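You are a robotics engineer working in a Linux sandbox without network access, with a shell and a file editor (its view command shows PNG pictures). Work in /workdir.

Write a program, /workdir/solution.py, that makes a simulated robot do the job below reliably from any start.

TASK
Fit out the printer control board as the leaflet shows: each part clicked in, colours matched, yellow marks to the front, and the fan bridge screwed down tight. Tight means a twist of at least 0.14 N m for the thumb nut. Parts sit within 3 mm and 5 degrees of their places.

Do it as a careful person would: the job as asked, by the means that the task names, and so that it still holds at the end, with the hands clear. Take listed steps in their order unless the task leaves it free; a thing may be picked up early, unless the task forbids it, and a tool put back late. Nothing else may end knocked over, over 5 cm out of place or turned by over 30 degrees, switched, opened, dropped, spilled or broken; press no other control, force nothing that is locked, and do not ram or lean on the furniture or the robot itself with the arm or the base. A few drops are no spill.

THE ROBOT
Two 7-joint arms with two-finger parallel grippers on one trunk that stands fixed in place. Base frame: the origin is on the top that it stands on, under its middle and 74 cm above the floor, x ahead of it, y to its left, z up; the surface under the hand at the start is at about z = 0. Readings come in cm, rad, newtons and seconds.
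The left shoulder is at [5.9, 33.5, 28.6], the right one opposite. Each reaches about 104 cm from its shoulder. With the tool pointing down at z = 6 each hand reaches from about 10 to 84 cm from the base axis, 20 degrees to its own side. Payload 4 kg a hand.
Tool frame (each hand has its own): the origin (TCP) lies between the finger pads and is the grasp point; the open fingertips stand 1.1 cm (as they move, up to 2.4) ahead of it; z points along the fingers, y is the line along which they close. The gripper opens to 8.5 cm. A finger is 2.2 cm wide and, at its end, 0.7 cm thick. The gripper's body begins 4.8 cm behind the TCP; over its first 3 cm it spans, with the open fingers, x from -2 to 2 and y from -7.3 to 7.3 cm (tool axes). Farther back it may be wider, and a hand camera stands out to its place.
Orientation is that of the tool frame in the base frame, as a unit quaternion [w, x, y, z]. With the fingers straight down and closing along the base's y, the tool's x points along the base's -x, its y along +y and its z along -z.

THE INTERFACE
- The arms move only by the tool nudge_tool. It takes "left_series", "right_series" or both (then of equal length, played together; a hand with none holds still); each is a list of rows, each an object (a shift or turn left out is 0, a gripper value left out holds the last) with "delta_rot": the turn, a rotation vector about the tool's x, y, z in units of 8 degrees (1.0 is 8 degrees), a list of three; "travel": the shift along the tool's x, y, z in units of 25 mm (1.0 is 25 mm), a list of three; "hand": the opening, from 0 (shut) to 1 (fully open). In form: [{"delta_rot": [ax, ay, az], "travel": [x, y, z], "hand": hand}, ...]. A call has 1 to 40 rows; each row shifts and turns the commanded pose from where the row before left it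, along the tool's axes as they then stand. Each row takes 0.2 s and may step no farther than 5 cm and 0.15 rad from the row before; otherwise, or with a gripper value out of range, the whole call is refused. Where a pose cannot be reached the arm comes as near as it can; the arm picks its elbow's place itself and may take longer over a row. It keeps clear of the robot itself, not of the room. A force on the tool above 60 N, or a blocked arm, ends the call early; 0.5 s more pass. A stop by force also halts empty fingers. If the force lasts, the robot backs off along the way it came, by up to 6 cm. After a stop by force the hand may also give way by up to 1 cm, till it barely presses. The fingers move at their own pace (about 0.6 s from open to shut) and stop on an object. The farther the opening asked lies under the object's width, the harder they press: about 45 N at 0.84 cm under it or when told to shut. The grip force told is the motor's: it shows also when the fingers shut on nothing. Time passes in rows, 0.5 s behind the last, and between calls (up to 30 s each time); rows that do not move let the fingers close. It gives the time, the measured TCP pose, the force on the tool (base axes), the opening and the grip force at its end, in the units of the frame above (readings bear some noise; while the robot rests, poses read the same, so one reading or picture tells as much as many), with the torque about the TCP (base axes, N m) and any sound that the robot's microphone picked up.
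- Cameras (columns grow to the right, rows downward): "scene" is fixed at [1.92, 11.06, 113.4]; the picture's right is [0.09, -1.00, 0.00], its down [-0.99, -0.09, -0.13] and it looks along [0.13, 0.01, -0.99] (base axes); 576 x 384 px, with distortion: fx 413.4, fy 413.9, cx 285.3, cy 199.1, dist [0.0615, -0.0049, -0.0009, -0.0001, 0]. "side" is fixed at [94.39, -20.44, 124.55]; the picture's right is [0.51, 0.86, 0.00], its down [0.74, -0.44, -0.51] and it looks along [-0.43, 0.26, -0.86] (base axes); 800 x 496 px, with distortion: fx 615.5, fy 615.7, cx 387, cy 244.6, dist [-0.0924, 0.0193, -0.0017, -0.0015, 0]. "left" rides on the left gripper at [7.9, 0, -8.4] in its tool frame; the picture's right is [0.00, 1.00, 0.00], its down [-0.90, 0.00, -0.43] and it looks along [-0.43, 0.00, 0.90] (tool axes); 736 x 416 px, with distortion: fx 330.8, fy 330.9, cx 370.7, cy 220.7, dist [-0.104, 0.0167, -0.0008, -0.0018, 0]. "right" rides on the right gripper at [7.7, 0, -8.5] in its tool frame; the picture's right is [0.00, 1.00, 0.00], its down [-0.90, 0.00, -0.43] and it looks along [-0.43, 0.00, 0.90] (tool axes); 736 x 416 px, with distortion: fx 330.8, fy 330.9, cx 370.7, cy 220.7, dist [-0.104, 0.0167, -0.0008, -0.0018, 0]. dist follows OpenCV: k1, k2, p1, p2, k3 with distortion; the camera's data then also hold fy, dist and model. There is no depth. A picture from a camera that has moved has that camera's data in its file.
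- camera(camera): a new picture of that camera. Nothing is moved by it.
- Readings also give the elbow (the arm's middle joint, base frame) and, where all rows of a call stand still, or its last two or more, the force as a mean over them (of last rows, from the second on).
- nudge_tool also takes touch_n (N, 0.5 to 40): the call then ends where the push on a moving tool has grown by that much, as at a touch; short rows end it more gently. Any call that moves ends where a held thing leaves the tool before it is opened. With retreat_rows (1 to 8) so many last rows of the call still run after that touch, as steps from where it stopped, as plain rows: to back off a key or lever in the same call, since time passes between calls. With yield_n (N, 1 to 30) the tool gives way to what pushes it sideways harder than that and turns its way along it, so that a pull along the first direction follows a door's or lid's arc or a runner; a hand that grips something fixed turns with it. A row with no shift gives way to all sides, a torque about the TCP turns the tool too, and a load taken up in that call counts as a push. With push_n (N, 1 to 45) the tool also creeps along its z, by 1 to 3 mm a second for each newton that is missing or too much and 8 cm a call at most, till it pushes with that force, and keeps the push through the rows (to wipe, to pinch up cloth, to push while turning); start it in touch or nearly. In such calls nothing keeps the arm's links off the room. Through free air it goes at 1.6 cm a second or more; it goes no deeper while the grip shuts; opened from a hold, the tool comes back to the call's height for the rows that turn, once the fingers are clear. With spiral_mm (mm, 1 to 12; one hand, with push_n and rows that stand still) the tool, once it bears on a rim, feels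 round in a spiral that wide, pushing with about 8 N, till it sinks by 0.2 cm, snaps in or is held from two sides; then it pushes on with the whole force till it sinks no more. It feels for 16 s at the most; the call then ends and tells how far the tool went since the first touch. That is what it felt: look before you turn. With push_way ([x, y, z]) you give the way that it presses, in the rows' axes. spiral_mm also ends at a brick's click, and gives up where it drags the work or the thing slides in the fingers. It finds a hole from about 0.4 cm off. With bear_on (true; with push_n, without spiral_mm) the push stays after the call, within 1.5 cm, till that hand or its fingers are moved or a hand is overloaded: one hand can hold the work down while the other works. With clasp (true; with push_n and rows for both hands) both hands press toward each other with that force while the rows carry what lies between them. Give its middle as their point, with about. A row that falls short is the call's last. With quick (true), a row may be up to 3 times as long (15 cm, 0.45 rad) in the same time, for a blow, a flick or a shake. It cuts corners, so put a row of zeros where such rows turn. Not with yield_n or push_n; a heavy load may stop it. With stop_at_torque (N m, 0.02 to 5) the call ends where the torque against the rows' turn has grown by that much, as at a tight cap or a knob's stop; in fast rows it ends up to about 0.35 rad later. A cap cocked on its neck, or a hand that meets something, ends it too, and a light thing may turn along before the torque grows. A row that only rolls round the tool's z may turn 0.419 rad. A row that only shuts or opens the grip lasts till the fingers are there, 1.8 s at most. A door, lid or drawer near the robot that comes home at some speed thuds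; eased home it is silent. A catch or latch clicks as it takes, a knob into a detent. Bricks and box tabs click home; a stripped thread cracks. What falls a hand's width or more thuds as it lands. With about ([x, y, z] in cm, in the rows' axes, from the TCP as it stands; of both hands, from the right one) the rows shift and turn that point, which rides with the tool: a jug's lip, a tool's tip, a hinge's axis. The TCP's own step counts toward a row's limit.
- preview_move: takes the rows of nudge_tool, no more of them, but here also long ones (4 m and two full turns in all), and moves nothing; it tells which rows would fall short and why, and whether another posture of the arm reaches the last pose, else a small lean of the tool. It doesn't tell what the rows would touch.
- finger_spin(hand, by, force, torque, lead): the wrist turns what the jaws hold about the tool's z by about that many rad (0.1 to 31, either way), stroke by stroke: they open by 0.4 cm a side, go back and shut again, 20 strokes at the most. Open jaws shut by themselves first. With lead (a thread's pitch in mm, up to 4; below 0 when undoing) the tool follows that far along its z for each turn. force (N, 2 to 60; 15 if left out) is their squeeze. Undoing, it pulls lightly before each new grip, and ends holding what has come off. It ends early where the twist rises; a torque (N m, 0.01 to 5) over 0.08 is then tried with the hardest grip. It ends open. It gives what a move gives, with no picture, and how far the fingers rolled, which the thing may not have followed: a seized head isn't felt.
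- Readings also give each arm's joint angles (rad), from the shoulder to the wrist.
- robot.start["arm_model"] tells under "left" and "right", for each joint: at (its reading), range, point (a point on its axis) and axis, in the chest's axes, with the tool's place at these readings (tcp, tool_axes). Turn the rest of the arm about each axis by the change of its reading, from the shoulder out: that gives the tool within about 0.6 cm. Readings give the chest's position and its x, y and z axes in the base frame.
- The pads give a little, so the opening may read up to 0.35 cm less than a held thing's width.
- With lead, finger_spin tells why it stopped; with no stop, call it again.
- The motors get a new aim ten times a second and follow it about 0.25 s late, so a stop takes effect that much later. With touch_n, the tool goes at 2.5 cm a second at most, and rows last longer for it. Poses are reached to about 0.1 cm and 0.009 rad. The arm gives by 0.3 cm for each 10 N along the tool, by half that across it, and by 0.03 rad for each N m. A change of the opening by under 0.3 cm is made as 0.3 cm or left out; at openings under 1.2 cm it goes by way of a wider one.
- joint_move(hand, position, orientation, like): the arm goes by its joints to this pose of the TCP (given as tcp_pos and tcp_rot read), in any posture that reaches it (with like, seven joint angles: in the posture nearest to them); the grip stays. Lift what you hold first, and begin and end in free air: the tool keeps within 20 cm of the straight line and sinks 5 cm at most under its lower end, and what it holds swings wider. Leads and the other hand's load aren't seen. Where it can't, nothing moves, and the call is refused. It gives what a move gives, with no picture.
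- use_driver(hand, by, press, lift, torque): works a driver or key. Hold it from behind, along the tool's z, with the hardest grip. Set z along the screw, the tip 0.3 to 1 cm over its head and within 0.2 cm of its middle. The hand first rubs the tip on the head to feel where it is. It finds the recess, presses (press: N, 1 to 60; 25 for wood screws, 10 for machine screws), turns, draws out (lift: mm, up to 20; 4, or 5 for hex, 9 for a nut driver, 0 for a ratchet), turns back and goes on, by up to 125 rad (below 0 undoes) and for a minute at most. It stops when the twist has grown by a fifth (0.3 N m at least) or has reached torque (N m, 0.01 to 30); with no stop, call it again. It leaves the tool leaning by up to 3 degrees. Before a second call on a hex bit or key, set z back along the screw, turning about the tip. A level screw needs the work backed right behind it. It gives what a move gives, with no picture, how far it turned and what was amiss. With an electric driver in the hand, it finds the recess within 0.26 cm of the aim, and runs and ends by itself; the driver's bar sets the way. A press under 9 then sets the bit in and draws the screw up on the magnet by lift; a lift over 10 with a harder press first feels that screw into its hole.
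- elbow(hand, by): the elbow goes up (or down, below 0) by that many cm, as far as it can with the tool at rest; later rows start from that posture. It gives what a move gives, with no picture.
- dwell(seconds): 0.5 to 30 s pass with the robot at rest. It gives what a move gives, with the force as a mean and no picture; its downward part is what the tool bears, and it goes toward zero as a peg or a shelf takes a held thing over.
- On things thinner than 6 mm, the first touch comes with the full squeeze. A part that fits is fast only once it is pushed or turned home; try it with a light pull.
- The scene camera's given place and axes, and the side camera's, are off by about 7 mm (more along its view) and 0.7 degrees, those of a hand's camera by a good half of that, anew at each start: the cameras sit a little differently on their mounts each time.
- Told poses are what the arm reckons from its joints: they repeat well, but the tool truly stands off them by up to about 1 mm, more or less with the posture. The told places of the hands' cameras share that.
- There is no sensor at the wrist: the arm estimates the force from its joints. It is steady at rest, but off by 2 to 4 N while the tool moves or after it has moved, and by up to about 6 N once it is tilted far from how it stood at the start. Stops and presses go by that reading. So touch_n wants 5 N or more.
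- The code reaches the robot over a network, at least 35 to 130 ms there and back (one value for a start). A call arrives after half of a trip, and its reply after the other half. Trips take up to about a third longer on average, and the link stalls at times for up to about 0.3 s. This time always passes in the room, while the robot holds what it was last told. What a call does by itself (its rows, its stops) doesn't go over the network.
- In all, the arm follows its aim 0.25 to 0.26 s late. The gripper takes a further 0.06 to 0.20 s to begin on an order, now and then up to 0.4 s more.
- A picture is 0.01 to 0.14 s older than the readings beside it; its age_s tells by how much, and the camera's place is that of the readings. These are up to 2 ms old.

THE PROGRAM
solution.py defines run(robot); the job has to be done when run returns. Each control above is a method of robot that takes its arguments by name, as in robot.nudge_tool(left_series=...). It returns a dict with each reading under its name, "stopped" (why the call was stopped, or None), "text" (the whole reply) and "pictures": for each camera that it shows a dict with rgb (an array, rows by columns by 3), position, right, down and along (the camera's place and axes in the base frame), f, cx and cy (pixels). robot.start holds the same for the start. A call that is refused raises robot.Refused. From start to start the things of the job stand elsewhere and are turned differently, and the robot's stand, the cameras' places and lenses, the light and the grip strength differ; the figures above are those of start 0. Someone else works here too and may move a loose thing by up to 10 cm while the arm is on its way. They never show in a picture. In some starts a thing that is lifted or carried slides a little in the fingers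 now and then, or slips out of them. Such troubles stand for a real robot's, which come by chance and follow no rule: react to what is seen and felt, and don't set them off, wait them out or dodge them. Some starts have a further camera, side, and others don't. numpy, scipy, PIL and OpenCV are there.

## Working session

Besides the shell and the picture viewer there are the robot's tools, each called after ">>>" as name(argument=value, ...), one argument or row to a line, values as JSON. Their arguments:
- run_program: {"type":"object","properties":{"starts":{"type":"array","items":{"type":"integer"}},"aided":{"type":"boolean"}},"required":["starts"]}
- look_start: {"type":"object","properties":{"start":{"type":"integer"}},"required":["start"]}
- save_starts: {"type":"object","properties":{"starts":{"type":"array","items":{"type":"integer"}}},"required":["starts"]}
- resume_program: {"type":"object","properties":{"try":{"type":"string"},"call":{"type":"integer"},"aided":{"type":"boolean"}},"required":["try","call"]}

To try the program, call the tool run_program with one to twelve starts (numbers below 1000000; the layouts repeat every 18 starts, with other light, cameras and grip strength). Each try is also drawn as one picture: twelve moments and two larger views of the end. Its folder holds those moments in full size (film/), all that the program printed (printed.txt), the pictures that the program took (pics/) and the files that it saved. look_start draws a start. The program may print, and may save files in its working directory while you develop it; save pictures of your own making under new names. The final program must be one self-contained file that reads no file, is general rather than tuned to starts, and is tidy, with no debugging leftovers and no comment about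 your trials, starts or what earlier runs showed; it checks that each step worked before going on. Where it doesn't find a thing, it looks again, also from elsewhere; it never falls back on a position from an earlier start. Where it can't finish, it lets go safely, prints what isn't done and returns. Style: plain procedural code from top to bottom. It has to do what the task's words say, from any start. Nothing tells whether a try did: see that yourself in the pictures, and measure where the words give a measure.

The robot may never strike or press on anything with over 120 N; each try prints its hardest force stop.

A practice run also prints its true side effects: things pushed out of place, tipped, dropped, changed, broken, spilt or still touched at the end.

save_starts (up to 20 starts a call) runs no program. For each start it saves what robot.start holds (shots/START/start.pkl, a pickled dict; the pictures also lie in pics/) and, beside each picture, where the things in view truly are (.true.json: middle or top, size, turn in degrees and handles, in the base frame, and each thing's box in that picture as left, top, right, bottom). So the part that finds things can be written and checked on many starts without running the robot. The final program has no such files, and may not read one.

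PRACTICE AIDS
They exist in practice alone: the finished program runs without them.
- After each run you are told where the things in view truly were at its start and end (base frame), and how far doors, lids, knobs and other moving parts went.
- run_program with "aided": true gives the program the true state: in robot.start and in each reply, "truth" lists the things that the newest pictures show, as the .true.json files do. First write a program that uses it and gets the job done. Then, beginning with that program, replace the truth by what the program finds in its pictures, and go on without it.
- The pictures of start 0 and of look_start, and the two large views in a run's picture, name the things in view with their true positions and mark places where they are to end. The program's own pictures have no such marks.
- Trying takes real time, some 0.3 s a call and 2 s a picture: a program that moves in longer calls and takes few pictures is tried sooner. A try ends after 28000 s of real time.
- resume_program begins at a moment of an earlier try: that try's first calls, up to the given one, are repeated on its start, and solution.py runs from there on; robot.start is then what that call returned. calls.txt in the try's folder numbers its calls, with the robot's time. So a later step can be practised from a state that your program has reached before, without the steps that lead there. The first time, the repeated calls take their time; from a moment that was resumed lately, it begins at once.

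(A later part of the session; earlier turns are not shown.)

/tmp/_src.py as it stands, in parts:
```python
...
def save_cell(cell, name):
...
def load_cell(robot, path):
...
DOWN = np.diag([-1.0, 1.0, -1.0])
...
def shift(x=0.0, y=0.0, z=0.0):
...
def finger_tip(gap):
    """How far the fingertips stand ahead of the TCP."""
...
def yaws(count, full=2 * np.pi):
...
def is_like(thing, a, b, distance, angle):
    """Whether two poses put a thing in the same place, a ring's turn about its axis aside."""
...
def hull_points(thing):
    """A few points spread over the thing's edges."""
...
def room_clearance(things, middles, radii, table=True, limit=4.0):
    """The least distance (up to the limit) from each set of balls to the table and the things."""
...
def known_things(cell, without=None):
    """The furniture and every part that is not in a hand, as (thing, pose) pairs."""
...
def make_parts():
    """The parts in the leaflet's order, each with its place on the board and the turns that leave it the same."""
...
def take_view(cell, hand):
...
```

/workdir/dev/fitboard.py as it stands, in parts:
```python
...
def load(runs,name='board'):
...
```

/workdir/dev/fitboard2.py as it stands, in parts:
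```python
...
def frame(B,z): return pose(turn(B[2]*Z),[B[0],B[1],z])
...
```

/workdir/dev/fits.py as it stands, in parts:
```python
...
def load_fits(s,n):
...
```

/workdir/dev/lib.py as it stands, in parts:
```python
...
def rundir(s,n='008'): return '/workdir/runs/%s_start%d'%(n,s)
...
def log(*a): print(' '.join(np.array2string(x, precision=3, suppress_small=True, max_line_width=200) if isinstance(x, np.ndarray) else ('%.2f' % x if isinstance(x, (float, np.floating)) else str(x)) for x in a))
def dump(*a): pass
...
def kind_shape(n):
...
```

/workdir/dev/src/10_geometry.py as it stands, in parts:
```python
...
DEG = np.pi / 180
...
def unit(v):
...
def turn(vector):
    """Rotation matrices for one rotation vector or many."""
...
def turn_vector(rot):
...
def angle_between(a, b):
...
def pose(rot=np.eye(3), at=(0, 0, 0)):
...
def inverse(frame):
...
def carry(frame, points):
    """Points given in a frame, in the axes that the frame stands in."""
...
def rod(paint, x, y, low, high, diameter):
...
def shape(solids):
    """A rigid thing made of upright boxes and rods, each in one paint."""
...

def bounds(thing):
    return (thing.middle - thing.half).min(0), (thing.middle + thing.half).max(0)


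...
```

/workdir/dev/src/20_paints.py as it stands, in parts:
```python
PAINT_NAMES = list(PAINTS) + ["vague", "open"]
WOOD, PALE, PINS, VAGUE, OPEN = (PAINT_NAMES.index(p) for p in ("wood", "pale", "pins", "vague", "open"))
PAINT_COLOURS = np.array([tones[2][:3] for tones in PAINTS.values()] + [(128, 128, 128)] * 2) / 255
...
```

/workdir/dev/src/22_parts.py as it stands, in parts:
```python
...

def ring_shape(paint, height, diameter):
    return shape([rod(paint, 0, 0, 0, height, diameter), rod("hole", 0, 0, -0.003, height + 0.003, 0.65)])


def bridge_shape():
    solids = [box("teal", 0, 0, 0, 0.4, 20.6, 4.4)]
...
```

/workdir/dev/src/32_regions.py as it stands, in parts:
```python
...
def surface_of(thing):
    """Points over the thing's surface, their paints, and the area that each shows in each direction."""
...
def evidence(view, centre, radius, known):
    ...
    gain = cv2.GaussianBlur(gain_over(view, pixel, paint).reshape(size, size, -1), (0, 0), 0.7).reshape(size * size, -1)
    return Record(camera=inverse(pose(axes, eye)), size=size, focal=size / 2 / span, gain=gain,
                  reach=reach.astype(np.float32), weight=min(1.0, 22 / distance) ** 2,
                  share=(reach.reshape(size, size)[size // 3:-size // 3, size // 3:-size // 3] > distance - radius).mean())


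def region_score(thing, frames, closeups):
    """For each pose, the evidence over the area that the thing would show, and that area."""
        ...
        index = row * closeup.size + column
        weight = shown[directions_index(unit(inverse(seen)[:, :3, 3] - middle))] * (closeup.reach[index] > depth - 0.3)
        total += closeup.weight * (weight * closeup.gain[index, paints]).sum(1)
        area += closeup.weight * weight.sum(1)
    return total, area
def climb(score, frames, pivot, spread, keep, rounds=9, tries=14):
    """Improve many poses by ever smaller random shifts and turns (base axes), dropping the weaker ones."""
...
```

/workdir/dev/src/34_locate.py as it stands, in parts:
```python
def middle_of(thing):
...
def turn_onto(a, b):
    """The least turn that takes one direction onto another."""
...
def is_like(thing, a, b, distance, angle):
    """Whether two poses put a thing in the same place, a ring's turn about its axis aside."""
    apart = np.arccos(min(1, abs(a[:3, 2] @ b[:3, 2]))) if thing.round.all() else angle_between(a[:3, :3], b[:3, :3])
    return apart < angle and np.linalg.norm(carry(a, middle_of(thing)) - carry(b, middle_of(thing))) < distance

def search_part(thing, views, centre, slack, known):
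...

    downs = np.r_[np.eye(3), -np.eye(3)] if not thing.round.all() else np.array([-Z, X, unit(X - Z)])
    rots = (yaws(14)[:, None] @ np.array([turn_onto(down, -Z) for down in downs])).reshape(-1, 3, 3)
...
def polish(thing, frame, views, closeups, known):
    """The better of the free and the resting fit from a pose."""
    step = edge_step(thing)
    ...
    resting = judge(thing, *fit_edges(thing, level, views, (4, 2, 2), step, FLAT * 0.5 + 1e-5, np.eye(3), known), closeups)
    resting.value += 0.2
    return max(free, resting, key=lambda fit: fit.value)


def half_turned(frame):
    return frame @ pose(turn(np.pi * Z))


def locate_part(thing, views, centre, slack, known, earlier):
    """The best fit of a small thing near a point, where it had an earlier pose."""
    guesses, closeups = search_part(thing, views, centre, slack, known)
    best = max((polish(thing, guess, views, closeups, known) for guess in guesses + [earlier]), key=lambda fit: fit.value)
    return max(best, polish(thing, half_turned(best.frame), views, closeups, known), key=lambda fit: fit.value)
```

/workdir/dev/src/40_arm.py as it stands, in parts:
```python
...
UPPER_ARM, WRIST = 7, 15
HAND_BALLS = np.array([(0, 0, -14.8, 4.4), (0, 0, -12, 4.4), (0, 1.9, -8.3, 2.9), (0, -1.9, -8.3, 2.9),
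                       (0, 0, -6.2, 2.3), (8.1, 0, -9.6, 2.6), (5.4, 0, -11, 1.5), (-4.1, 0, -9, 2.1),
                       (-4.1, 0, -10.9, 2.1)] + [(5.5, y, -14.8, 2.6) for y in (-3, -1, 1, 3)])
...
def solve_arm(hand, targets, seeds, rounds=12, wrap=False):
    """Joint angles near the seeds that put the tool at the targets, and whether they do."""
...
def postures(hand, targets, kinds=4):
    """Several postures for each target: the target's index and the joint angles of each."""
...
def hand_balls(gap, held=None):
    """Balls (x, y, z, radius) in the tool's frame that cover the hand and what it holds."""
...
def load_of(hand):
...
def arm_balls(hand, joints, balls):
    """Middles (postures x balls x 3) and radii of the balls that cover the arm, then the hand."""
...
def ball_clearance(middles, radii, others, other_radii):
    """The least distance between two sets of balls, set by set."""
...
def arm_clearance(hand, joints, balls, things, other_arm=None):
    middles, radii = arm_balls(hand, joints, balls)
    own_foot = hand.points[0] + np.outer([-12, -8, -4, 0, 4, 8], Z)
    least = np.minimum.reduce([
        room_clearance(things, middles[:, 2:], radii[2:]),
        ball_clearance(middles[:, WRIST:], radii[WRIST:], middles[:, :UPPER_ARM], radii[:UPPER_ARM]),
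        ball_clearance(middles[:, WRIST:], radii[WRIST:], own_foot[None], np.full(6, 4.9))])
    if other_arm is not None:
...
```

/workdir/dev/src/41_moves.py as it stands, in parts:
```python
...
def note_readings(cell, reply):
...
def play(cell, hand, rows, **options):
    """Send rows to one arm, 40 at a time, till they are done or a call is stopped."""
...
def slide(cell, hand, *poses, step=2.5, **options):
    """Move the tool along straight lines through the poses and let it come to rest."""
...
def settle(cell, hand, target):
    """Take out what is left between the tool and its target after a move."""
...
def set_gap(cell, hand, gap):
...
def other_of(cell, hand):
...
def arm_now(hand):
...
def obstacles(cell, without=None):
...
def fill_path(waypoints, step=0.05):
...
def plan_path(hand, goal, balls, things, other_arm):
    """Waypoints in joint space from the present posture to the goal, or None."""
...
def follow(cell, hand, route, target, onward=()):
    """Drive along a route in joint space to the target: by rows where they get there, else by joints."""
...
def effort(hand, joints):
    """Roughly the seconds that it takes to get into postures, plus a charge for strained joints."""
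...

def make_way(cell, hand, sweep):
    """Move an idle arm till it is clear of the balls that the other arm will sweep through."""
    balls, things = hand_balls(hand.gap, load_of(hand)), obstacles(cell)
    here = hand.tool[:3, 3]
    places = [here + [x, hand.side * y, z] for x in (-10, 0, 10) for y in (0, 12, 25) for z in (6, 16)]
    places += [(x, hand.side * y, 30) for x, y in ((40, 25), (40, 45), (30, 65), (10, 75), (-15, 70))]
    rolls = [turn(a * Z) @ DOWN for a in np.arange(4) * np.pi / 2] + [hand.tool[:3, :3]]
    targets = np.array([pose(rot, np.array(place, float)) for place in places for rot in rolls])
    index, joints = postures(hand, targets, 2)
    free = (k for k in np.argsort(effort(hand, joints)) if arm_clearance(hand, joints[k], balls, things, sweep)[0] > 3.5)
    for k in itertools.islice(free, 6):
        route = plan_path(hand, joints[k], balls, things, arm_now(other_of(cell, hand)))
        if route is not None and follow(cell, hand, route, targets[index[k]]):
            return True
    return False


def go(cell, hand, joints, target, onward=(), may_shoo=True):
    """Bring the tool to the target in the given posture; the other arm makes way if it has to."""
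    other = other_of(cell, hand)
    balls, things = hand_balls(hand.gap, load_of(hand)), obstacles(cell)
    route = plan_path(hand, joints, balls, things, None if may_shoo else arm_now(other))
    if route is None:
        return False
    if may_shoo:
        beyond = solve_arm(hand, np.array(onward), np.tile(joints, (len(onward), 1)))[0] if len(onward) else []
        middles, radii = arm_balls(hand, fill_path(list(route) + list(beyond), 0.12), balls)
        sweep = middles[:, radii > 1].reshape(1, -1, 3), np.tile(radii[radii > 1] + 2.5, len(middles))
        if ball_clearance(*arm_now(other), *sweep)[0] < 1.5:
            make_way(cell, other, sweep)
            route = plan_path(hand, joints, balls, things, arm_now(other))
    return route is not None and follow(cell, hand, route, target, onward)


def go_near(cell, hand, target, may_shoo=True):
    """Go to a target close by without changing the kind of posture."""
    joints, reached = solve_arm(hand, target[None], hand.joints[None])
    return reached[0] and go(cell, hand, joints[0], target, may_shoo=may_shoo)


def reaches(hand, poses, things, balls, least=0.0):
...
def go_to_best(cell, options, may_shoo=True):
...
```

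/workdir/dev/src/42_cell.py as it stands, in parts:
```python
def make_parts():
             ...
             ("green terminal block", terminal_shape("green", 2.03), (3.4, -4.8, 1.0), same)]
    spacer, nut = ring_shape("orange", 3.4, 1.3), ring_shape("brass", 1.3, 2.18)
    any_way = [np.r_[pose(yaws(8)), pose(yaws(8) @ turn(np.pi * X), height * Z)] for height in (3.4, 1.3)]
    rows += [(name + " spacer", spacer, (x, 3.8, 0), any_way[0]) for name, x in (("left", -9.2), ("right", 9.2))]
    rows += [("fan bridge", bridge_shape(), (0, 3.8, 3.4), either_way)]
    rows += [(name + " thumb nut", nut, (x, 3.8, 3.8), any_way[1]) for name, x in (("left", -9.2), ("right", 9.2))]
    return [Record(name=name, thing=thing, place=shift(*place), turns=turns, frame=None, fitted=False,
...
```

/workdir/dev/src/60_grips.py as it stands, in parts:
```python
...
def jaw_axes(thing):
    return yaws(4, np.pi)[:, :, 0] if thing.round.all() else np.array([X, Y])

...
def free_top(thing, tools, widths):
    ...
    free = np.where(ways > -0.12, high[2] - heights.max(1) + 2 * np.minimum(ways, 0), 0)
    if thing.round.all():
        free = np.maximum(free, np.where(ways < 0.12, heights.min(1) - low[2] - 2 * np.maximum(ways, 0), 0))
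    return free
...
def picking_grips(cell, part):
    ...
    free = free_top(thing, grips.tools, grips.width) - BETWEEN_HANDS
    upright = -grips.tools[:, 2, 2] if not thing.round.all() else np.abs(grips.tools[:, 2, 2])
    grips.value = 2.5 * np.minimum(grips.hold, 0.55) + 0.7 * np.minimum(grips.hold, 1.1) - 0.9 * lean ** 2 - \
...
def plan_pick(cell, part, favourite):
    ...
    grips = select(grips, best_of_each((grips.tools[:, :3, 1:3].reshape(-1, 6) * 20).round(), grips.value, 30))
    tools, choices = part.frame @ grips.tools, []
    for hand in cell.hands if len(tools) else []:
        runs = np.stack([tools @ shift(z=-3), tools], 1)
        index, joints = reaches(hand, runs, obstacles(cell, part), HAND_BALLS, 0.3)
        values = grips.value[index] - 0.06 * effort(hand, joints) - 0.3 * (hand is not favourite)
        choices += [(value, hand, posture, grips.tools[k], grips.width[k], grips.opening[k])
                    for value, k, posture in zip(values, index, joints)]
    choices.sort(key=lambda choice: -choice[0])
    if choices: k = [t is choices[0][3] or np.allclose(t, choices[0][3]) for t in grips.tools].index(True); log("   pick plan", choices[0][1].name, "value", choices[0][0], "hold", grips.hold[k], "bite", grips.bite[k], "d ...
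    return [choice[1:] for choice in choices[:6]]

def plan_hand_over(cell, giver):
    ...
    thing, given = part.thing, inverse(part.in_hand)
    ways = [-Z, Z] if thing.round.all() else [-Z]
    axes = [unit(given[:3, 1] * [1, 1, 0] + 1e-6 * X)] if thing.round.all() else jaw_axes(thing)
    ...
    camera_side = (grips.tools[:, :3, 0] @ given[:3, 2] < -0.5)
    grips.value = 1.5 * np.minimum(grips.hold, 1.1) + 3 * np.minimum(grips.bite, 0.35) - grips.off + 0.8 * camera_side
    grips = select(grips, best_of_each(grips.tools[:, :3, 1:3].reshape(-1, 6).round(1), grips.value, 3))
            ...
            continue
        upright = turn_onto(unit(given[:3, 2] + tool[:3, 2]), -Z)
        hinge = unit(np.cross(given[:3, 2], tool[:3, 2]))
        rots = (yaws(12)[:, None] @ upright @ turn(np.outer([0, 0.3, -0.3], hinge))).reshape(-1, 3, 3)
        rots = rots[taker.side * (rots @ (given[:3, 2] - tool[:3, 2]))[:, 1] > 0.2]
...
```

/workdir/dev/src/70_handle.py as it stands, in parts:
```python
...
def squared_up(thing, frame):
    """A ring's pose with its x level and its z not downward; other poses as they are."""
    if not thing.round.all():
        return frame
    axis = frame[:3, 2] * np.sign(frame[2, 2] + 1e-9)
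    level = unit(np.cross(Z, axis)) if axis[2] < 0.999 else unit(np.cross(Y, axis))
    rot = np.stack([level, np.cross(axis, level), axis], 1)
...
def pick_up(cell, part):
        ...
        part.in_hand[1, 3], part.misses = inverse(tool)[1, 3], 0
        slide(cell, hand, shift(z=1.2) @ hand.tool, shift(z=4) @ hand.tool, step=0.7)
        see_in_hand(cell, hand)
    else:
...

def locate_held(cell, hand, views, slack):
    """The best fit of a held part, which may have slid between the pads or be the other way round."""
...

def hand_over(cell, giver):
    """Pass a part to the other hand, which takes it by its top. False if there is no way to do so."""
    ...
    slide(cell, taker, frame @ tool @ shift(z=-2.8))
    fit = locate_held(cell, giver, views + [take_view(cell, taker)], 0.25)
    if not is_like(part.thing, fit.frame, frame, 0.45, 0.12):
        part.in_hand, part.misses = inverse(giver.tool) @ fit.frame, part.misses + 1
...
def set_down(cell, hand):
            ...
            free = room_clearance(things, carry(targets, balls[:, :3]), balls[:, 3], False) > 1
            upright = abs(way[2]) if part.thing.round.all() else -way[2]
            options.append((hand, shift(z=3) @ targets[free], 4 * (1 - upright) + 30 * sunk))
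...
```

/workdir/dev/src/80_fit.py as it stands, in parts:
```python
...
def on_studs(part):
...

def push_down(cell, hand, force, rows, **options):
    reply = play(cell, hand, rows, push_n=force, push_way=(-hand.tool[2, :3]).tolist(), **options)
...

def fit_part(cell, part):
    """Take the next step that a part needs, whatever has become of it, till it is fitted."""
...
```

```bash
cd /workdir/dev; cat > ed.py <<'E'
def sub(f,a,b,n=1):
    f='/workdir/dev/src/'+f; s=open(f).read(); assert s.count(a)>=1,(f,a); open(f,'w').write(s.replace(a,b) if n==0 else s.replace(a,b,n))
def between(f,start,end,new):
    f='/workdir/dev/src/'+f; s=open(f).read(); i=s.index(start); j=s.index(end,i+1) if end else len(s); open(f,'w').write(s[:i]+new+s[j:])
E
python3 - <<'E'
from ed import *
sub('32_regions.py','''gain=gain,
                  reach=''','''gain=gain,
                  distance=np.float32(distance), reach=''')
sub('32_regions.py','''(closeup.reach[index] > depth - 0.3)
''','''(closeup.reach[index] > depth - 0.3)
        weight *= (closeup.distance / np.maximum(depth, 1)) ** 2
''')
sub('20_paints.py','WOOD, PALE, PINS, VAGUE, OPEN = (PAINT_NAMES.index(p) for p in ("wood", "pale", "pins", "vague", "open"))','WOOD, BLACK, PALE, PINS, VAGUE, OPEN = map(PAINT_NAMES.index, ("wood", "black", "pale", "pins", "vague", "open"))')
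between('22_parts.py','def ring_shape','def bridge_shape','''def spacer_shape():
    return shape([rod("orange", 0, 0, 0, 3.4, 1.3), rod("hole", 0, 0, -0.003, 3.403, 0.65)])


def nut_shape():
    return shape([rod("brass", 0, 0, 0.4, 1.3, 2.15), rod("brass", 0, 0, 0, 0.4, 1.16),
                  rod("hole", 0, 0, -0.003, 1.303, 0.63)])


''')
sub('10_geometry.py','''def bounds(thing):''','''def is_ring(thing):
    return thing.round.all()


def is_reversible(thing):
    """Whether a thing is the same upside down."""
    return is_ring(thing) and np.ptp(thing.middle[:, 2]) < 0.01


def bounds(thing):''')
between('42_cell.py','    spacer, nut = ','    rows += [("fan bridge"','''    spacer, nut, any_way = spacer_shape(), nut_shape(), pose(yaws(8))
    either_end = np.r_[any_way, any_way @ pose(turn(np.pi * X), 3.4 * Z)]
    rows += [(name + " spacer", spacer, (x, 3.8, 0), either_end) for name, x in (("left", -9.2), ("right", 9.2))]
''')
sub('42_cell.py','any_way[1])','any_way)')
sub('34_locate.py','''    apart = np.arccos(min(1, abs(a[:3, 2] @ b[:3, 2]))) if thing.round.all() else angle_between(a[:3, :3], b[:3, :3])
''','''    along = abs(a[:3, 2] @ b[:3, 2]) if is_reversible(thing) else a[:3, 2] @ b[:3, 2]
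    apart = np.arccos(np.clip(along, -1, 1)) if is_ring(thing) else angle_between(a[:3, :3], b[:3, :3])
''')
sub('34_locate.py','''np.r_[np.eye(3), -np.eye(3)] if not thing.round.all() else np.array([-Z, X, unit(X - Z)])''','''np.array([-Z, Z, X, unit(X - Z)]) if is_ring(thing) else np.r_[np.eye(3), -np.eye(3)]''')
sub('34_locate.py','''    resting.value += 0.2
''','''    leans = room_clearance(known, carry(free.frame, hull_points(thing))[None], np.zeros(len(hull_points(thing))), False)
    resting.value += 0.2 if leans[0] < 0.3 else 0.8
''')
sub('34_locate.py','''    """The better of the free and the resting fit from a pose."""''','''    """The better of the free and the resting fit from a pose; a thing only stays askew where it leans on another."""''')
sub('34_locate.py','''def half_turned(frame):
    return frame @ pose(turn(np.pi * Z))
''','''def half_turned(frame):
    return frame @ pose(turn(np.pi * Z))


def end_for_end(thing, frame):
    """The pose that is most easily taken for the given one."""
    return frame @ pose(turn(np.pi * X), 2 * middle_of(thing)) if is_ring(thing) else half_turned(frame)
''')
sub('34_locate.py','polish(thing, half_turned(best.frame)','polish(thing, end_for_end(thing, best.frame)')
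g='60_grips.py'
sub(g,'''    if thing.round.all():
        free =''','''    if is_reversible(thing):
        free =''')
sub(g,'''-grips.tools[:, 2, 2] if not thing.round.all() else np.abs(grips.tools[:, 2, 2])''','''np.abs(grips.tools[:, 2, 2]) if is_reversible(thing) else -grips.tools[:, 2, 2]''')
sub(g,'''ways = [-Z, Z] if thing.round.all() else [-Z]''','''ways = [-Z, Z] if is_reversible(thing) else [-Z]''')
sub(g,'thing.round.all()','is_ring(thing)',0)
sub(g,'''1.5 * np.minimum(grips.hold, 1.1) + 3 * np.minimum(grips.bite, 0.35) - grips.off + 0.8 * camera_side''','''3 * np.minimum(grips.hold, 0.9) + 3 * np.minimum(grips.bite, 0.35) - grips.off + 0.6 * camera_side''')
sub(g,'''        upright = turn_onto(unit(given[:3, 2] + tool[:3, 2]), -Z)
        hinge = unit(np.cross(given[:3, 2], tool[:3, 2]))
''','''        between = unit(given[:3, 2] + tool[:3, 2] - 0.05 * given[:3, 0])
        upright, hinge = turn_onto(between, -Z), unit(np.cross(between, tool[:3, 2]))
''')
h='70_handle.py'
sub(h,'''    """A ring's pose with its x level and its z not downward; other poses as they are."""
    if not thing.round.all():
        return frame
    axis = frame[:3, 2] * np.sign(frame[2, 2] + 1e-9)
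    level = unit(np.cross(Z, axis)) if axis[2] < 0.999 else unit(np.cross(Y, axis))''','''    """A ring's pose with its x level; other poses as they are."""
    if not is_ring(thing):
        return frame
    axis = frame[:3, 2]
    level = unit(np.cross(Z if abs(axis[2]) < 0.999 else Y, axis))''')
sub(h,'abs(way[2]) if part.thing.round.all() else','abs(way[2]) if is_reversible(part.thing) else')
between(h,'def locate_held','def hand_over','''def locate_held(thing, tool, in_hand, views, known, turns, slack):
    """The best fit of a held thing, which may have slid between the pads or be turned in one of the given ways.

    The slack is how far the views' cameras may be off from the hand that holds it."""
    middle = middle_of(thing)
    closeups = closeups_of(thing, tool @ in_hand, views, known, 1.5)
    for closeup in closeups:
        closeup.gain = np.maximum(closeup.gain, 0.6 * closeup.gain[:, [BLACK]])
    usual = surface_of(thing)[2].sum(1).mean() * sum(c.weight * c.share for c in closeups) + 1e-6

    def charge(frames):
        apart = np.linalg.norm(carry(frames, middle[None])[:, 0] - carry(in_hand, middle), axis=1)
        return 0.4 * apart ** 2 + 2 * angle_between(frames[:, :3, :3], in_hand[:3, :3]) ** 2

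    slid = climb(lambda frames: region_score(thing, tool @ frames, closeups)[0] / usual - charge(frames),
                 np.tile(in_hand, (4, 1, 1)), middle, [0.3, 0, 0.3, 0, 0.2, 0], 1)[0][:1]
    guesses = [(in_hand, 0.02, 0.01, 0.3), (slid[0], 0.1, 0.05, -charge(slid)[0])]
    guesses += [(in_hand @ pose(rot), 0.02, 0.01, 0.0) for rot in turns]
    fits = []
    for guess, depth, pitch, bonus in guesses:
        spread = np.array([0.15, 0.02, depth, 0.005, pitch, 0.005]) + slack * np.repeat([1, 0.04], 3)
        fits.append(refit(thing, tool @ guess, views, closeups, known, spread, tool[:3, :3]))
        fits[-1].value += bonus
    fit = max(fits, key=lambda f: f.value)
    change = inverse(tool) @ fit.frame @ inverse(in_hand)  #DBG
    log("   offered" if slack else "   in hand", carry(inverse(tool) @ fit.frame, middle) - carry(in_hand, middle), turn_vector(change[:3, :3]) / DEG, "colours", fit.colours, "edges", fit.edges, np.array([f.value for f in fits]))  #DBG
    return fit


def see_in_hand(cell, hand):
    """Take a view and find in it how the held part sits between the fingers."""
    part, view = hand.held, take_view(cell, hand)
    fit = locate_held(part.thing, hand.tool, part.in_hand, [view], known_things(cell), [], 0.0)
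    dump("fit", dict(what="held", name=part.name, frame=fit.frame, prior=part.in_hand, n=1))  #DBG
    if fit.colours > 0.3 and fit.edges > 0.3:
        part.in_hand = inverse(hand.tool) @ fit.frame


''')
sub(h,'''    fit = locate_held(cell, giver, views + [take_view(cell, taker)], 0.25)
''','''    views.append(take_view(cell, taker))
    fit = locate_held(part.thing, giver.tool, part.in_hand, views, known_things(cell),
                      yaws(4)[1:] if len(part.turns) == 1 else [], 0.25)
    dump("fit", dict(what="offered", name=part.name, frame=fit.frame, prior=part.in_hand, n=2))  #DBG
''')
E
sed -i "s/if 'spacer' in n: return .*/if 'spacer' in n: return spacer_shape()/; s/if 'nut' in n: return .*/if 'nut' in n: return nut_shape()/" lib.py
cat > inh2.py <<'E'
import lib
from lib import *
import re
from fits import load_fits
quiet=lambda *a:None
lib.log=quiet
cases=[]
for s in (54,55,72,74,68):
    cell,F=load_fits(s,'012')
    L=[l for l in open(rundir(s,'012')+'/log.txt') if ' in hand [' in l]
    for f,l in zip([f for f in F if f.what=='held' and f.n==1],L):
        d,r=[np.array(x.split(),float) for x in re.findall(r'\[([-\d\. ]+)\]',l.split('in hand')[1])[:2]]
        v=f.views[0]; T=kind_shape(f.name); mid=middle_of(T); est=inverse(v.tool)@f.frame
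        R=turn(r*DEG).T@est[:3,:3]; prior=pose(R,carry(est,mid)-d-R@mid)
        cases.append((s,f.t,f.name,T,v,prior,[k for k in cell.furniture.values()]))
pickle.dump(cases,open('/tmp/cases.pkl','wb'))
E
python3 inh2.py; cat > inh3.py <<'E'
import lib
from lib import *
lib.log=lambda *a:None
cases=pickle.load(open('/tmp/cases.pkl','rb'))
S=[(0,0,0),(0,.4,0),(.4,0,0),(-.3,.3,10),(.2,.5,-12)]
E=[]
for s,t,name,T,v,prior,known in cases:
    mid=middle_of(T); row=''
    for dx,dz,p in S:
        R=turn(-p*DEG*Y)@prior[:3,:3]; start=pose(R,carry(prior,mid)-[dx,0,dz]-R@mid)
        fit=locate_held(T,v.tool,start,[v],known,[],0.)
        e=inverse(v.tool)@fit.frame; d=carry(e,mid)-carry(prior,mid); a=turn_vector(e[:3,:3]@prior[:3,:3].T)[1]/DEG
        row+=' | %5.2f %5.2f %3.0f'%(d[0],d[2],a); E.append((d[0],d[2],a))
        if not(dx or dz): row+=' c%.1f e%.2f'%(fit.colours,fit.edges)
    print(s,'%4d %-13s'%(t,name[:13]),row)
print(np.median(np.abs(np.array(E).reshape(-1,len(S),3)),0).round(2).tolist())
E
python3 inh3.py
```

```text
54  181 left spacer    | -0.09  0.00  -1 c2.2 e0.85 |  0.16 -0.31  -3 | -0.11  0.01  -1 |  0.20 -0.37  -4 |  0.05 -0.18  -2
54  228 right spacer   | -0.11  0.00  -0 c1.7 e0.70 |  0.37 -0.57  -6 | -0.11  0.01  -0 |  0.36 -0.45  -8 |  0.19 -0.36  -4
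54  266 fan bridge     | -0.05 -0.01  -0 c3.5 e0.91 | -0.04 -0.02  -0 | -0.05 -0.01  -0 | -0.04 -0.02  -0 | -0.04 -0.02  -0
54  326 left thumb nu  |  0.13 -0.01  -0 c1.9 e0.53 |  0.28 -0.22   4 | -0.10  0.22   1 |  0.25 -0.18   4 |  0.32 -0.26   5
55  139 left spacer    | -0.02  0.00  -1 c1.9 e0.64 |  0.17 -0.40   0 | -0.04  0.01  -0 |  0.38 -0.30 -10 |  0.18 -0.29  -3
55  193 right spacer   |  0.08  0.00   0 c2.1 e0.62 |  0.30 -0.40  -0 |  0.07  0.00   0 |  0.43 -0.59  -2 |  0.07 -0.50  12
55  249 fan bridge     | -0.02  0.00   0 c3.0 e0.92 | -0.01 -0.02   0 | -0.32  0.00   0 |  0.13 -0.10  -0 | -0.02  0.00   0
72  132 purple steppe  |  0.03  0.00   0 c2.2 e0.60 |  0.21 -0.28   4 |  0.03 -0.02  -1 |  0.11 -0.30 -10 |  0.43 -0.51   7
72  166 purple steppe  |  0.08  0.15  -4 c1.5 e0.95 |  0.01 -0.40   0 | -0.00  0.28  -3 |  0.34 -0.30 -10 |  0.34 -0.29  -6
72  198 purple steppe  |  0.07  0.00   0 c2.4 e0.51 |  0.25 -0.40  -0 | -0.12  0.00  -0 |  0.16 -0.30 -10 |  0.50 -0.52   8
74  174 purple steppe  | -0.15 -0.00   0 c1.7 e0.70 |  0.12 -0.36   4 | -0.07 -0.15  -3 |  0.34 -0.59   3 |  0.45 -0.36   8
74  199 purple steppe  | -0.00 -0.00   0 c1.6 e0.97 |  0.23 -0.40  -0 | -0.01  0.00   0 |  0.16 -0.30 -10 |  0.27 -0.48  -2
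74  256 red stepper d  | -0.11 -0.01  -0 c2.2 e0.70 |  0.42 -0.53   2 | -0.12  0.00  -0 |  0.49 -0.60   2 |  0.39 -0.50   2
74  284 red stepper d  | -0.06 -0.00   0 c1.3 e0.90 |  0.17 -0.40  -0 | -0.06  0.00   0 |  0.11 -0.30 -10 |  0.26 -0.54  -1
74  328 red stepper d  | -0.16 -0.00   0 c2.1 e0.49 |  0.03 -0.40  -0 | -0.64  0.15 -18 |  0.05 -0.49 -12 |  0.49 -0.70   3
74  358 red stepper d  | -0.05 -0.00   0 c1.3 e0.96 |  0.21 -0.40   0 | -0.06  0.00   0 |  0.13 -0.30 -10 |  0.26 -0.49  -1
68  129 purple steppe  | -0.01  0.00   0 c2.4 e0.67 |  0.30 -0.39   0 | -0.02  0.01   0 |  0.04 -0.30 -10 |  0.25 -0.30   3
68  153 purple steppe  |  0.07  0.00   0 c1.5 e0.97 |  0.25 -0.31  -1 |  0.00  0.12   1 |  0.24 -0.30 -10 |  0.24 -0.28  -1
68  217 red stepper d  | -0.10 -0.01   0 c2.7 e0.88 |  0.14 -0.39  -0 | -0.00 -0.18  -1 |  0.05 -0.30 -10 |  0.06 -0.28  -2
68  247 red stepper d  | -0.10 -0.01   0 c2.5 e0.84 | -0.05 -0.09  -1 | -0.04 -0.12  -0 |  0.08 -0.48 -12 | -0.03 -0.13  -0
68  271 red stepper d  |  0.04 -0.00   0 c1.3 e0.97 |  0.27 -0.39  -0 | -0.09  0.22   2 |  0.20 -0.30 -10 |  0.10 -0.11  -1
68  329 blue stepper   | -0.15 -0.00   0 c2.2 e0.72 |  0.20 -0.39   0 | -0.16  0.00   0 |  0.04 -0.47 -12 |  0.04 -0.20   1
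68  352 blue stepper   |  0.06  0.00   0 c1.5 e0.97 |  0.21 -0.26  -1 | -0.02  0.12   1 |  0.23 -0.30 -10 |  0.20 -0.25  -1
68  410 white stepper  | -0.03 -0.01  -0 c2.4 e0.54 |  0.21 -0.39   0 |  0.04 -0.16  -3 |  0.05 -0.30 -10 |  0.19 -0.29   3
68  438 white stepper  |  0.03  0.00  -0 c1.4 e0.83 |  0.27 -0.40  -0 |  0.05 -0.04  -1 |  0.20 -0.30 -10 | -0.00 -0.50  12
68  494 relay          | -0.01  0.00  -0 c2.5 e0.75 |  0.00 -0.04  -3 | -0.08  0.12  -1 |  0.10 -0.29 -10 | -0.02  0.01  -1
68  521 relay          |  0.09  0.01   0 c2.3 e0.74 | -0.09  0.22  -1 | -0.15  0.31  -1 |  0.23 -0.29 -10 |  0.17 -0.02  13
68  586 relay          | -0.07 -0.00  -0 c1.9 e0.88 | -0.03 -0.08  -2 | -0.08  0.00  -0 |  0.02 -0.16  -3 | -0.00  0.01  14
68  617 relay          |  0.01  0.00  -0 c2.4 e0.94 | -0.06  0.08  -1 | -0.15  0.23  -1 |  0.16 -0.30 -10 |  0.00  0.12  15
68  666 processor mod  | -0.02 -0.00   0 c2.5 e0.78 |  0.04 -0.08   1 | -0.03  0.01   0 |  0.04 -0.29 -10 |  0.14 -0.08   8
68  731 red fuse       | -0.12 -0.00   0 c3.6 e0.90 | -0.02 -0.17   3 | -0.13  0.00   0 | -0.12  0.00  -3 | -0.00 -0.20   3
68  756 red fuse       |  0.06  0.00   0 c2.2 e0.26 |  0.26 -0.42  -8 | -0.10  0.13  -4 |  0.16 -0.31  -9 | -0.08  0.11  -4
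68  842 red fuse       | -0.01 -0.00   0 c4.0 e0.73 |  0.22 -0.39   0 | -0.01  0.00   0 |  0.11 -0.30 -10 |  0.13 -0.21   3
68  869 red fuse       | -0.01 -0.00  -0 c3.1 e0.35 |  0.32 -0.39   0 | -0.27  0.34  -4 |  0.32 -0.30 -10 |  0.31 -0.44   7
[[0.06, 0.0, 0.19], [0.2, 0.39, 0.38], [0.07, 0.02, 0.49], [0.16, 0.3, 9.94], [0.18, 0.28, 2.85]]
```

```bash
cd /workdir/dev; python3 - <<'E'
from ed import *
a='40_arm.py'
sub(a,'''    own_foot = hand.points[0] + np.outer([-12, -8, -4, 0, 4, 8], Z)
''','''    own_foot = hand.points[0] + np.outer([-12, -8, -4, 0, 4, 8], Z)
    other_foot = own_foot * [1, -1, 1]
''')
sub(a,'''own_foot[None], np.full(6, 4.9))])''','''own_foot[None], np.full(6, 4.9)),
        ball_clearance(middles, radii, other_foot[None], np.linspace(4.9, 9, 6))])''')
m='41_moves.py'
between(m,'def make_way','def go_near','''def make_way(cell, hand, sweep):
    """Move an idle arm till it is as clear as may be of the balls that the other arm will sweep through."""
    balls, things = hand_balls(hand.gap, load_of(hand)), obstacles(cell)
    here = hand.tool[:3, 3]
    places = [here + [x, hand.side * y, z] for x in (-10, 0, 10) for y in (0, 12, 25) for z in (6, 16)]
    places += [(x, hand.side * y, 30) for x, y in ((40, 25), (40, 45), (30, 65), (10, 75), (-15, 70))]
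    rolls = [turn(a * Z) @ DOWN for a in np.arange(4) * np.pi / 2] + [hand.tool[:3, :3]]
    targets = np.array([pose(rot, np.array(place, float)) for place in places for rot in rolls])
    index, joints = postures(hand, targets, 2)
    middles, radii = arm_balls(hand, joints, balls)
    apart = ball_clearance(middles[:, 3:UPPER_ARM + 18], radii[3:UPPER_ARM + 18], *sweep)
    costs = effort(hand, joints) + 5 * np.maximum(6 - apart, 0)
    free = (k for k in np.argsort(costs) if arm_clearance(hand, joints[k], balls, things)[0] > 3.5)
    for k in itertools.islice(free, 5):
        route = plan_path(hand, joints[k], balls, things, arm_now(other_of(cell, hand)))
        if route is not None and follow(cell, hand, route, targets[index[k]]):
            return


def go(cell, hand, joints, target, onward=(), may_shoo=True):
    """Bring the tool to the target in the given posture; the other arm makes way if it has to."""
    other = other_of(cell, hand)
    balls, things = hand_balls(hand.gap, load_of(hand)), obstacles(cell)
    route = plan_path(hand, joints, balls, things, None if may_shoo else arm_now(other))
    if route is None:
        log("      no route", hand.name, may_shoo, arm_clearance(hand, np.array([hand.joints, joints]), balls, things))  #DBG
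        return False
    if may_shoo:
        beyond = solve_arm(hand, np.array(onward), np.tile(joints, (len(onward), 1)))[0] if len(onward) else []
        middles, radii = arm_balls(hand, fill_path(list(route) + list(beyond), 0.12), balls)
        sweep = middles[:, radii > 1].reshape(1, -1, 3), np.tile(radii[radii > 1] + 2.0, len(middles))
        if ball_clearance(*arm_now(other), *sweep)[0] < 2:
            make_way(cell, other, sweep)
            route = plan_path(hand, joints, balls, things, arm_now(other))
            if route is None: log("      no route after making way", hand.name)  #DBG
    return route is not None and follow(cell, hand, route, target, onward)


''')
sub(m,'''    apart = ball_clearance(middles[:, 3:UPPER_ARM + 18], radii[3:UPPER_ARM + 18], *sweep)
''','''    movable = (radii > 2) & (np.arange(len(radii)) > 2)
    apart = ball_clearance(middles[:, movable], radii[movable], *sweep)
''')
g='60_grips.py'
between(g,'''    tools, choices = part.frame @ grips.tools, []''','''    choices.sort(key=lambda choice: -choice[0])''','''    tools, choices = part.frame @ grips.tools, []
    for hand in cell.hands if len(tools) else []:
        runs = np.stack([tools @ shift(z=-3), tools], 1)
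        index, joints = reaches(hand, runs, obstacles(cell, part), HAND_BALLS, 0.3)
        values = grips.value[index] - 0.06 * effort(hand, joints) - 0.3 * (hand is not favourite)
        values += 0.04 * min(hand.side * part.frame[1, 3] + 10, 0)
        choices += [(values[k], hand, joints[k], grips.tools[index[k]], grips.width[index[k]], grips.opening[index[k]])
                    for k in best_of_each(index, values, 4)]
''')
sub(g,'''    return [choice[1:] for choice in choices[:6]]''','''    return [choice[1:] for choice in choices]''')
f='80_fit.py'
between(f,'def push_down','def fit_part','''def push_down(cell, hand, force, **options):
    """Push straight down with a force for a second or so. Gives how far the tool has sunk."""
    before = hand.tool[2, 3]
    play(cell, hand, [{}] * 5, push_n=force, push_way=(-hand.tool[2, :3]).tolist(), **options)
    log("      push", force, options, "sank", before - hand.tool[2, 3], hand.force)  #DBG
    return before - hand.tool[2, 3]


def push_home(cell, hand):
    """Push ever harder as long as the held part gives way. Whether it has clicked in."""
    clicks = cell.clicks
    for force in (7, 13, 19, 26):
        if (push_down(cell, hand, force) < 0.035 and force > 7) or cell.clicks > clicks:
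            break
    return cell.clicks > clicks


def press_home(cell, hand, part, seat):
    """Press on a part that stands in its socket with the shut fingertips. Whether it has clicked in."""
    clicks, top = cell.clicks, bounds(part.thing)[1][2]
    level = turn_onto(hand.tool[:3, 2], -Z) @ hand.tool[:3, :3]
    target = pose(level, carry(seat, (top + finger_tip(0)) * Z))
    slide(cell, hand, shift(z=entry_height(part) + 1.0) @ target)
    set_gap(cell, hand, 0)
    slide(cell, hand, shift(z=-0.2) @ target, step=0.3, touch_n=8)
    for force in (20, 30, 40):
        if cell.clicks == clicks:
            push_down(cell, hand, force)
    log("   pressed", (hand.tool - target)[:3, 3], hand.force, cell.clicks - clicks)  #DBG
    slide(cell, hand, shift(z=4) @ target)
    return cell.clicks > clicks


def click_in(cell, hand, part, seat):
    """Push a held part into its socket, feeling round for it if it bears on the rim."""
    clicks, goal = cell.clicks, seat @ inverse(part.in_hand)
    if not push_home(cell, hand) and hand.tool[2, 3] - goal[2, 3] > entry_height(part) - 0.3:
        push_down(cell, hand, 13, spiral_mm=2.5)
        if cell.clicks == clicks:
            push_home(cell, hand)
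    moved = (hand.tool - goal)[:3, 3]
    log("   sunk to", inverse(cell.board)[:3, :3] @ moved, "of", entry_height(part), "clicks", cell.clicks - clicks)  #DBG
    is_steady = "driver" in part.name or "processor" in part.name
    if cell.clicks > clicks or (is_steady and moved[2] < 0.25):
        let_go(cell, hand, 0.9)
        slide(cell, hand, shift(z=3) @ hand.tool, step=1.0)
        part.fitted = cell.clicks > clicks or press_home(cell, hand, part, shift(*moved[:2]) @ seat)


def slip_on(cell, hand, part, seat):
    """Let a held spacer or the bridge down over the studs, feeling round for them if it bears on their tops."""
    goal = seat @ inverse(part.in_hand)
    slide(cell, hand, shift(z=-0.5) @ goal, step=0.4, touch_n=6)
    log("      touch at", (hand.tool - goal)[:3, 3])  #DBG
    if hand.tool[2, 3] - goal[2, 3] > 0.35:
        push_down(cell, hand, 10, spiral_mm=4)
    log("   sunk to", inverse(cell.board)[:3, :3] @ (hand.tool - goal)[:3, 3], "of", entry_height(part))  #DBG
    if hand.tool[2, 3] - goal[2, 3] < 0.6:
        let_go(cell, hand, 0.9)
        slide(cell, hand, shift(z=entry_height(part) + 1) @ hand.tool, step=1.0)
        part.fitted = is_in_place(cell, hand, part, seat)


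def is_in_place(cell, hand, part, seat):
    """Whether a new view from the hand shows the part at its seat."""
    views, known = [take_view(cell, hand)], known_things(cell, part)
    fit = refit(part.thing, seat, views, closeups_of(part.thing, seat, views, known, 0.8), known,
                [0.3, 0.3, 0.02, 0.01, 0.01, 0.02], np.eye(3))
    log("   in place", (fit.frame - seat)[:3, 3], "colours", fit.colours, "edges", fit.edges); dump("fit", dict(what="placed", name=part.name, frame=fit.frame, n=1))  #DBG
    return fit.colours > 0.8 and is_like(part.thing, fit.frame, seat, 0.4, 0.1)


def screw_down(cell, hand, part, seat):
    """Turn a nut that stands on its stud till it is tight."""


def put_in(cell, hand):
    """Set the held part into its place and make it fast. If it doesn't go in, lift it off and look at it again."""
    part, entry = hand.held, entry_height(hand.held)
    part.misses += 2
    place = carry_to_seat(cell, hand, entry + 1.2)
    if place is None:
        part.misses += 2
        return
    seat = see_board(cell, hand) @ place
    above = shift(z=entry + 0.3) @ seat @ inverse(part.in_hand)
    if not slide(cell, hand, shift(z=0.5) @ above, above, step=0.3, touch_n=8)["stopped"]:
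        settle(cell, hand, above)
    (screw_down if "nut" in part.name else slip_on if on_studs(part) else click_in)(cell, hand, part, seat)
    if hand.held is None:
        part.frame = cell.board @ place
    else:
        slide(cell, hand, shift(z=1.2) @ above, step=0.5)
        go_to_best(cell, [(hand, pose(hand.tool[:3, :3], open_spots(cell, 8.0, 4)), 0)])
        see_in_hand(cell, hand)


''')
sub('70_handle.py','''step=0.7)
        see_in_hand(cell, hand)''','''step=0.7)
        see_in_hand(cell, hand)''')
E
cat > t_util.py <<'E'
def patch(cell):
    for p,q in zip(cell.parts,make_parts()):
        for k,v in vars(q).items():
            if k in ('thing','turns') or not hasattr(p,k): setattr(p,k,v)
    if not hasattr(cell,'clicks'): cell.clicks=0
def nut_truth(cell,hand):
    take_view(cell,hand)
    return [(t['centre'],t['yaw'],t['tilt']) for t in cell.truth if 'nut' in t['name'] and t['centre'][2]>4]
E
cat > t_nut.py <<'E'
def screw_down(cell, hand, part, seat):
    goal = seat @ inverse(part.in_hand)
    def st(w): log('   ',w,(hand.tool-goal)[:3,3],hand.force,R.get(hand.name+'_wrist_torque'),hand.gap,hand.joints[6],nut_truth(cell,hand))
    R=slide(cell, hand, shift(z=0.2) @ goal, step=0.2, touch_n=6); st('touch')
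    push_down(cell, hand, 8, spiral_mm=3); st('spiral')
    axis=carry(part.in_hand,0*Z).tolist()
    for k in range(2):
        R=play(cell,hand,[{'delta_rot':[0,0,1.]}]*7,push_n=5,about=axis,stop_at_torque=.1); st('roll')
    hand.held=None
    for k in range(7):
        R=note_readings(cell, cell.robot.finger_spin(hand=hand.name, by=6.28, force=20, torque=0.22, lead=1.0)); st('spin')
        if k==0 or R['stopped']: log(R['text'])
        if R['stopped']: break
    slide(cell, hand, shift(z=4) @ hand.tool); part.fitted=True
def run(robot):
    cell=load_cell(robot,'/workdir/runs/012_start54/after_12.pkl'); patch(cell)
    fit_part(cell,cell.parts[13]); save_cell(cell,'after_13')
E
python3 build.py t_util.py t_nut.py; grep -n " 29[89]\.\| 30[0-2]\." ../runs/012_start54/calls.txt
```

```text
2248 lines
169:169 298.8 s nudge_tool
170:170 299.3 s preview_move
171:171 302.9 s nudge_tool
172:172 302.9 s camera
```

```bash
cd /workdir/dev; wc -l src/*.py t_*.py; cat t_util.py t_nut.py
```

```text
    12 src/00_head.py
    31 src/05_dbg.py
   124 src/10_geometry.py
    26 src/19_table.py
    49 src/20_paints.py
    45 src/21_models.py
    51 src/22_parts.py
    55 src/30_camera.py
   130 src/31_edges.py
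    98 src/32_regions.py
   137 src/33_find.py
   122 src/34_locate.py
   111 src/35_scene.py
   174 src/40_arm.py
   258 src/41_moves.py
    40 src/42_cell.py
   161 src/50_look.py
   235 src/60_grips.py
   196 src/70_handle.py
   159 src/80_fit.py
    43 t_collect.py
    28 t_motion.py
    17 t_nut.py
     7 t_part.py
    31 t_probe.py
    10 t_settle.py
     5 t_study.py
     8 t_util.py
  2363 total
def patch(cell):
    for p,q in zip(cell.parts,make_parts()):
        for k,v in vars(q).items():
            if k in ('thing','turns') or not hasattr(p,k): setattr(p,k,v)
    if not hasattr(cell,'clicks'): cell.clicks=0
def nut_truth(cell,hand):
    take_view(cell,hand)
    return [(t['centre'],t['yaw'],t['tilt']) for t in cell.truth if 'nut' in t['name'] and t['centre'][2]>4]
def screw_down(cell, hand, part, seat):
    goal = seat @ inverse(part.in_hand)
    def st(w): log('   ',w,(hand.tool-goal)[:3,3],hand.force,R.get(hand.name+'_wrist_torque'),hand.gap,hand.joints[6],nut_truth(cell,hand))
    R=slide(cell, hand, shift(z=0.2) @ goal, step=0.2, touch_n=6); st('touch')
    push_down(cell, hand, 8, spiral_mm=3); st('spiral')
    axis=carry(part.in_hand,0*Z).tolist()
    for k in range(2):
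        R=play(cell,hand,[{'delta_rot':[0,0,1.]}]*7,push_n=5,about=axis,stop_at_torque=.1); st('roll')
    hand.held=None
    for k in range(7):
        R=note_readings(cell, cell.robot.finger_spin(hand=hand.name, by=6.28, force=20, torque=0.22, lead=1.0)); st('spin')
        if k==0 or R['stopped']: log(R['text'])
        if R['stopped']: break
    slide(cell, hand, shift(z=4) @ hand.tool); part.fitted=True
def run(robot):
    cell=load_cell(robot,'/workdir/runs/012_start54/after_12.pkl'); patch(cell)
    fit_part(cell,cell.parts[13]); save_cell(cell,'after_13')
```

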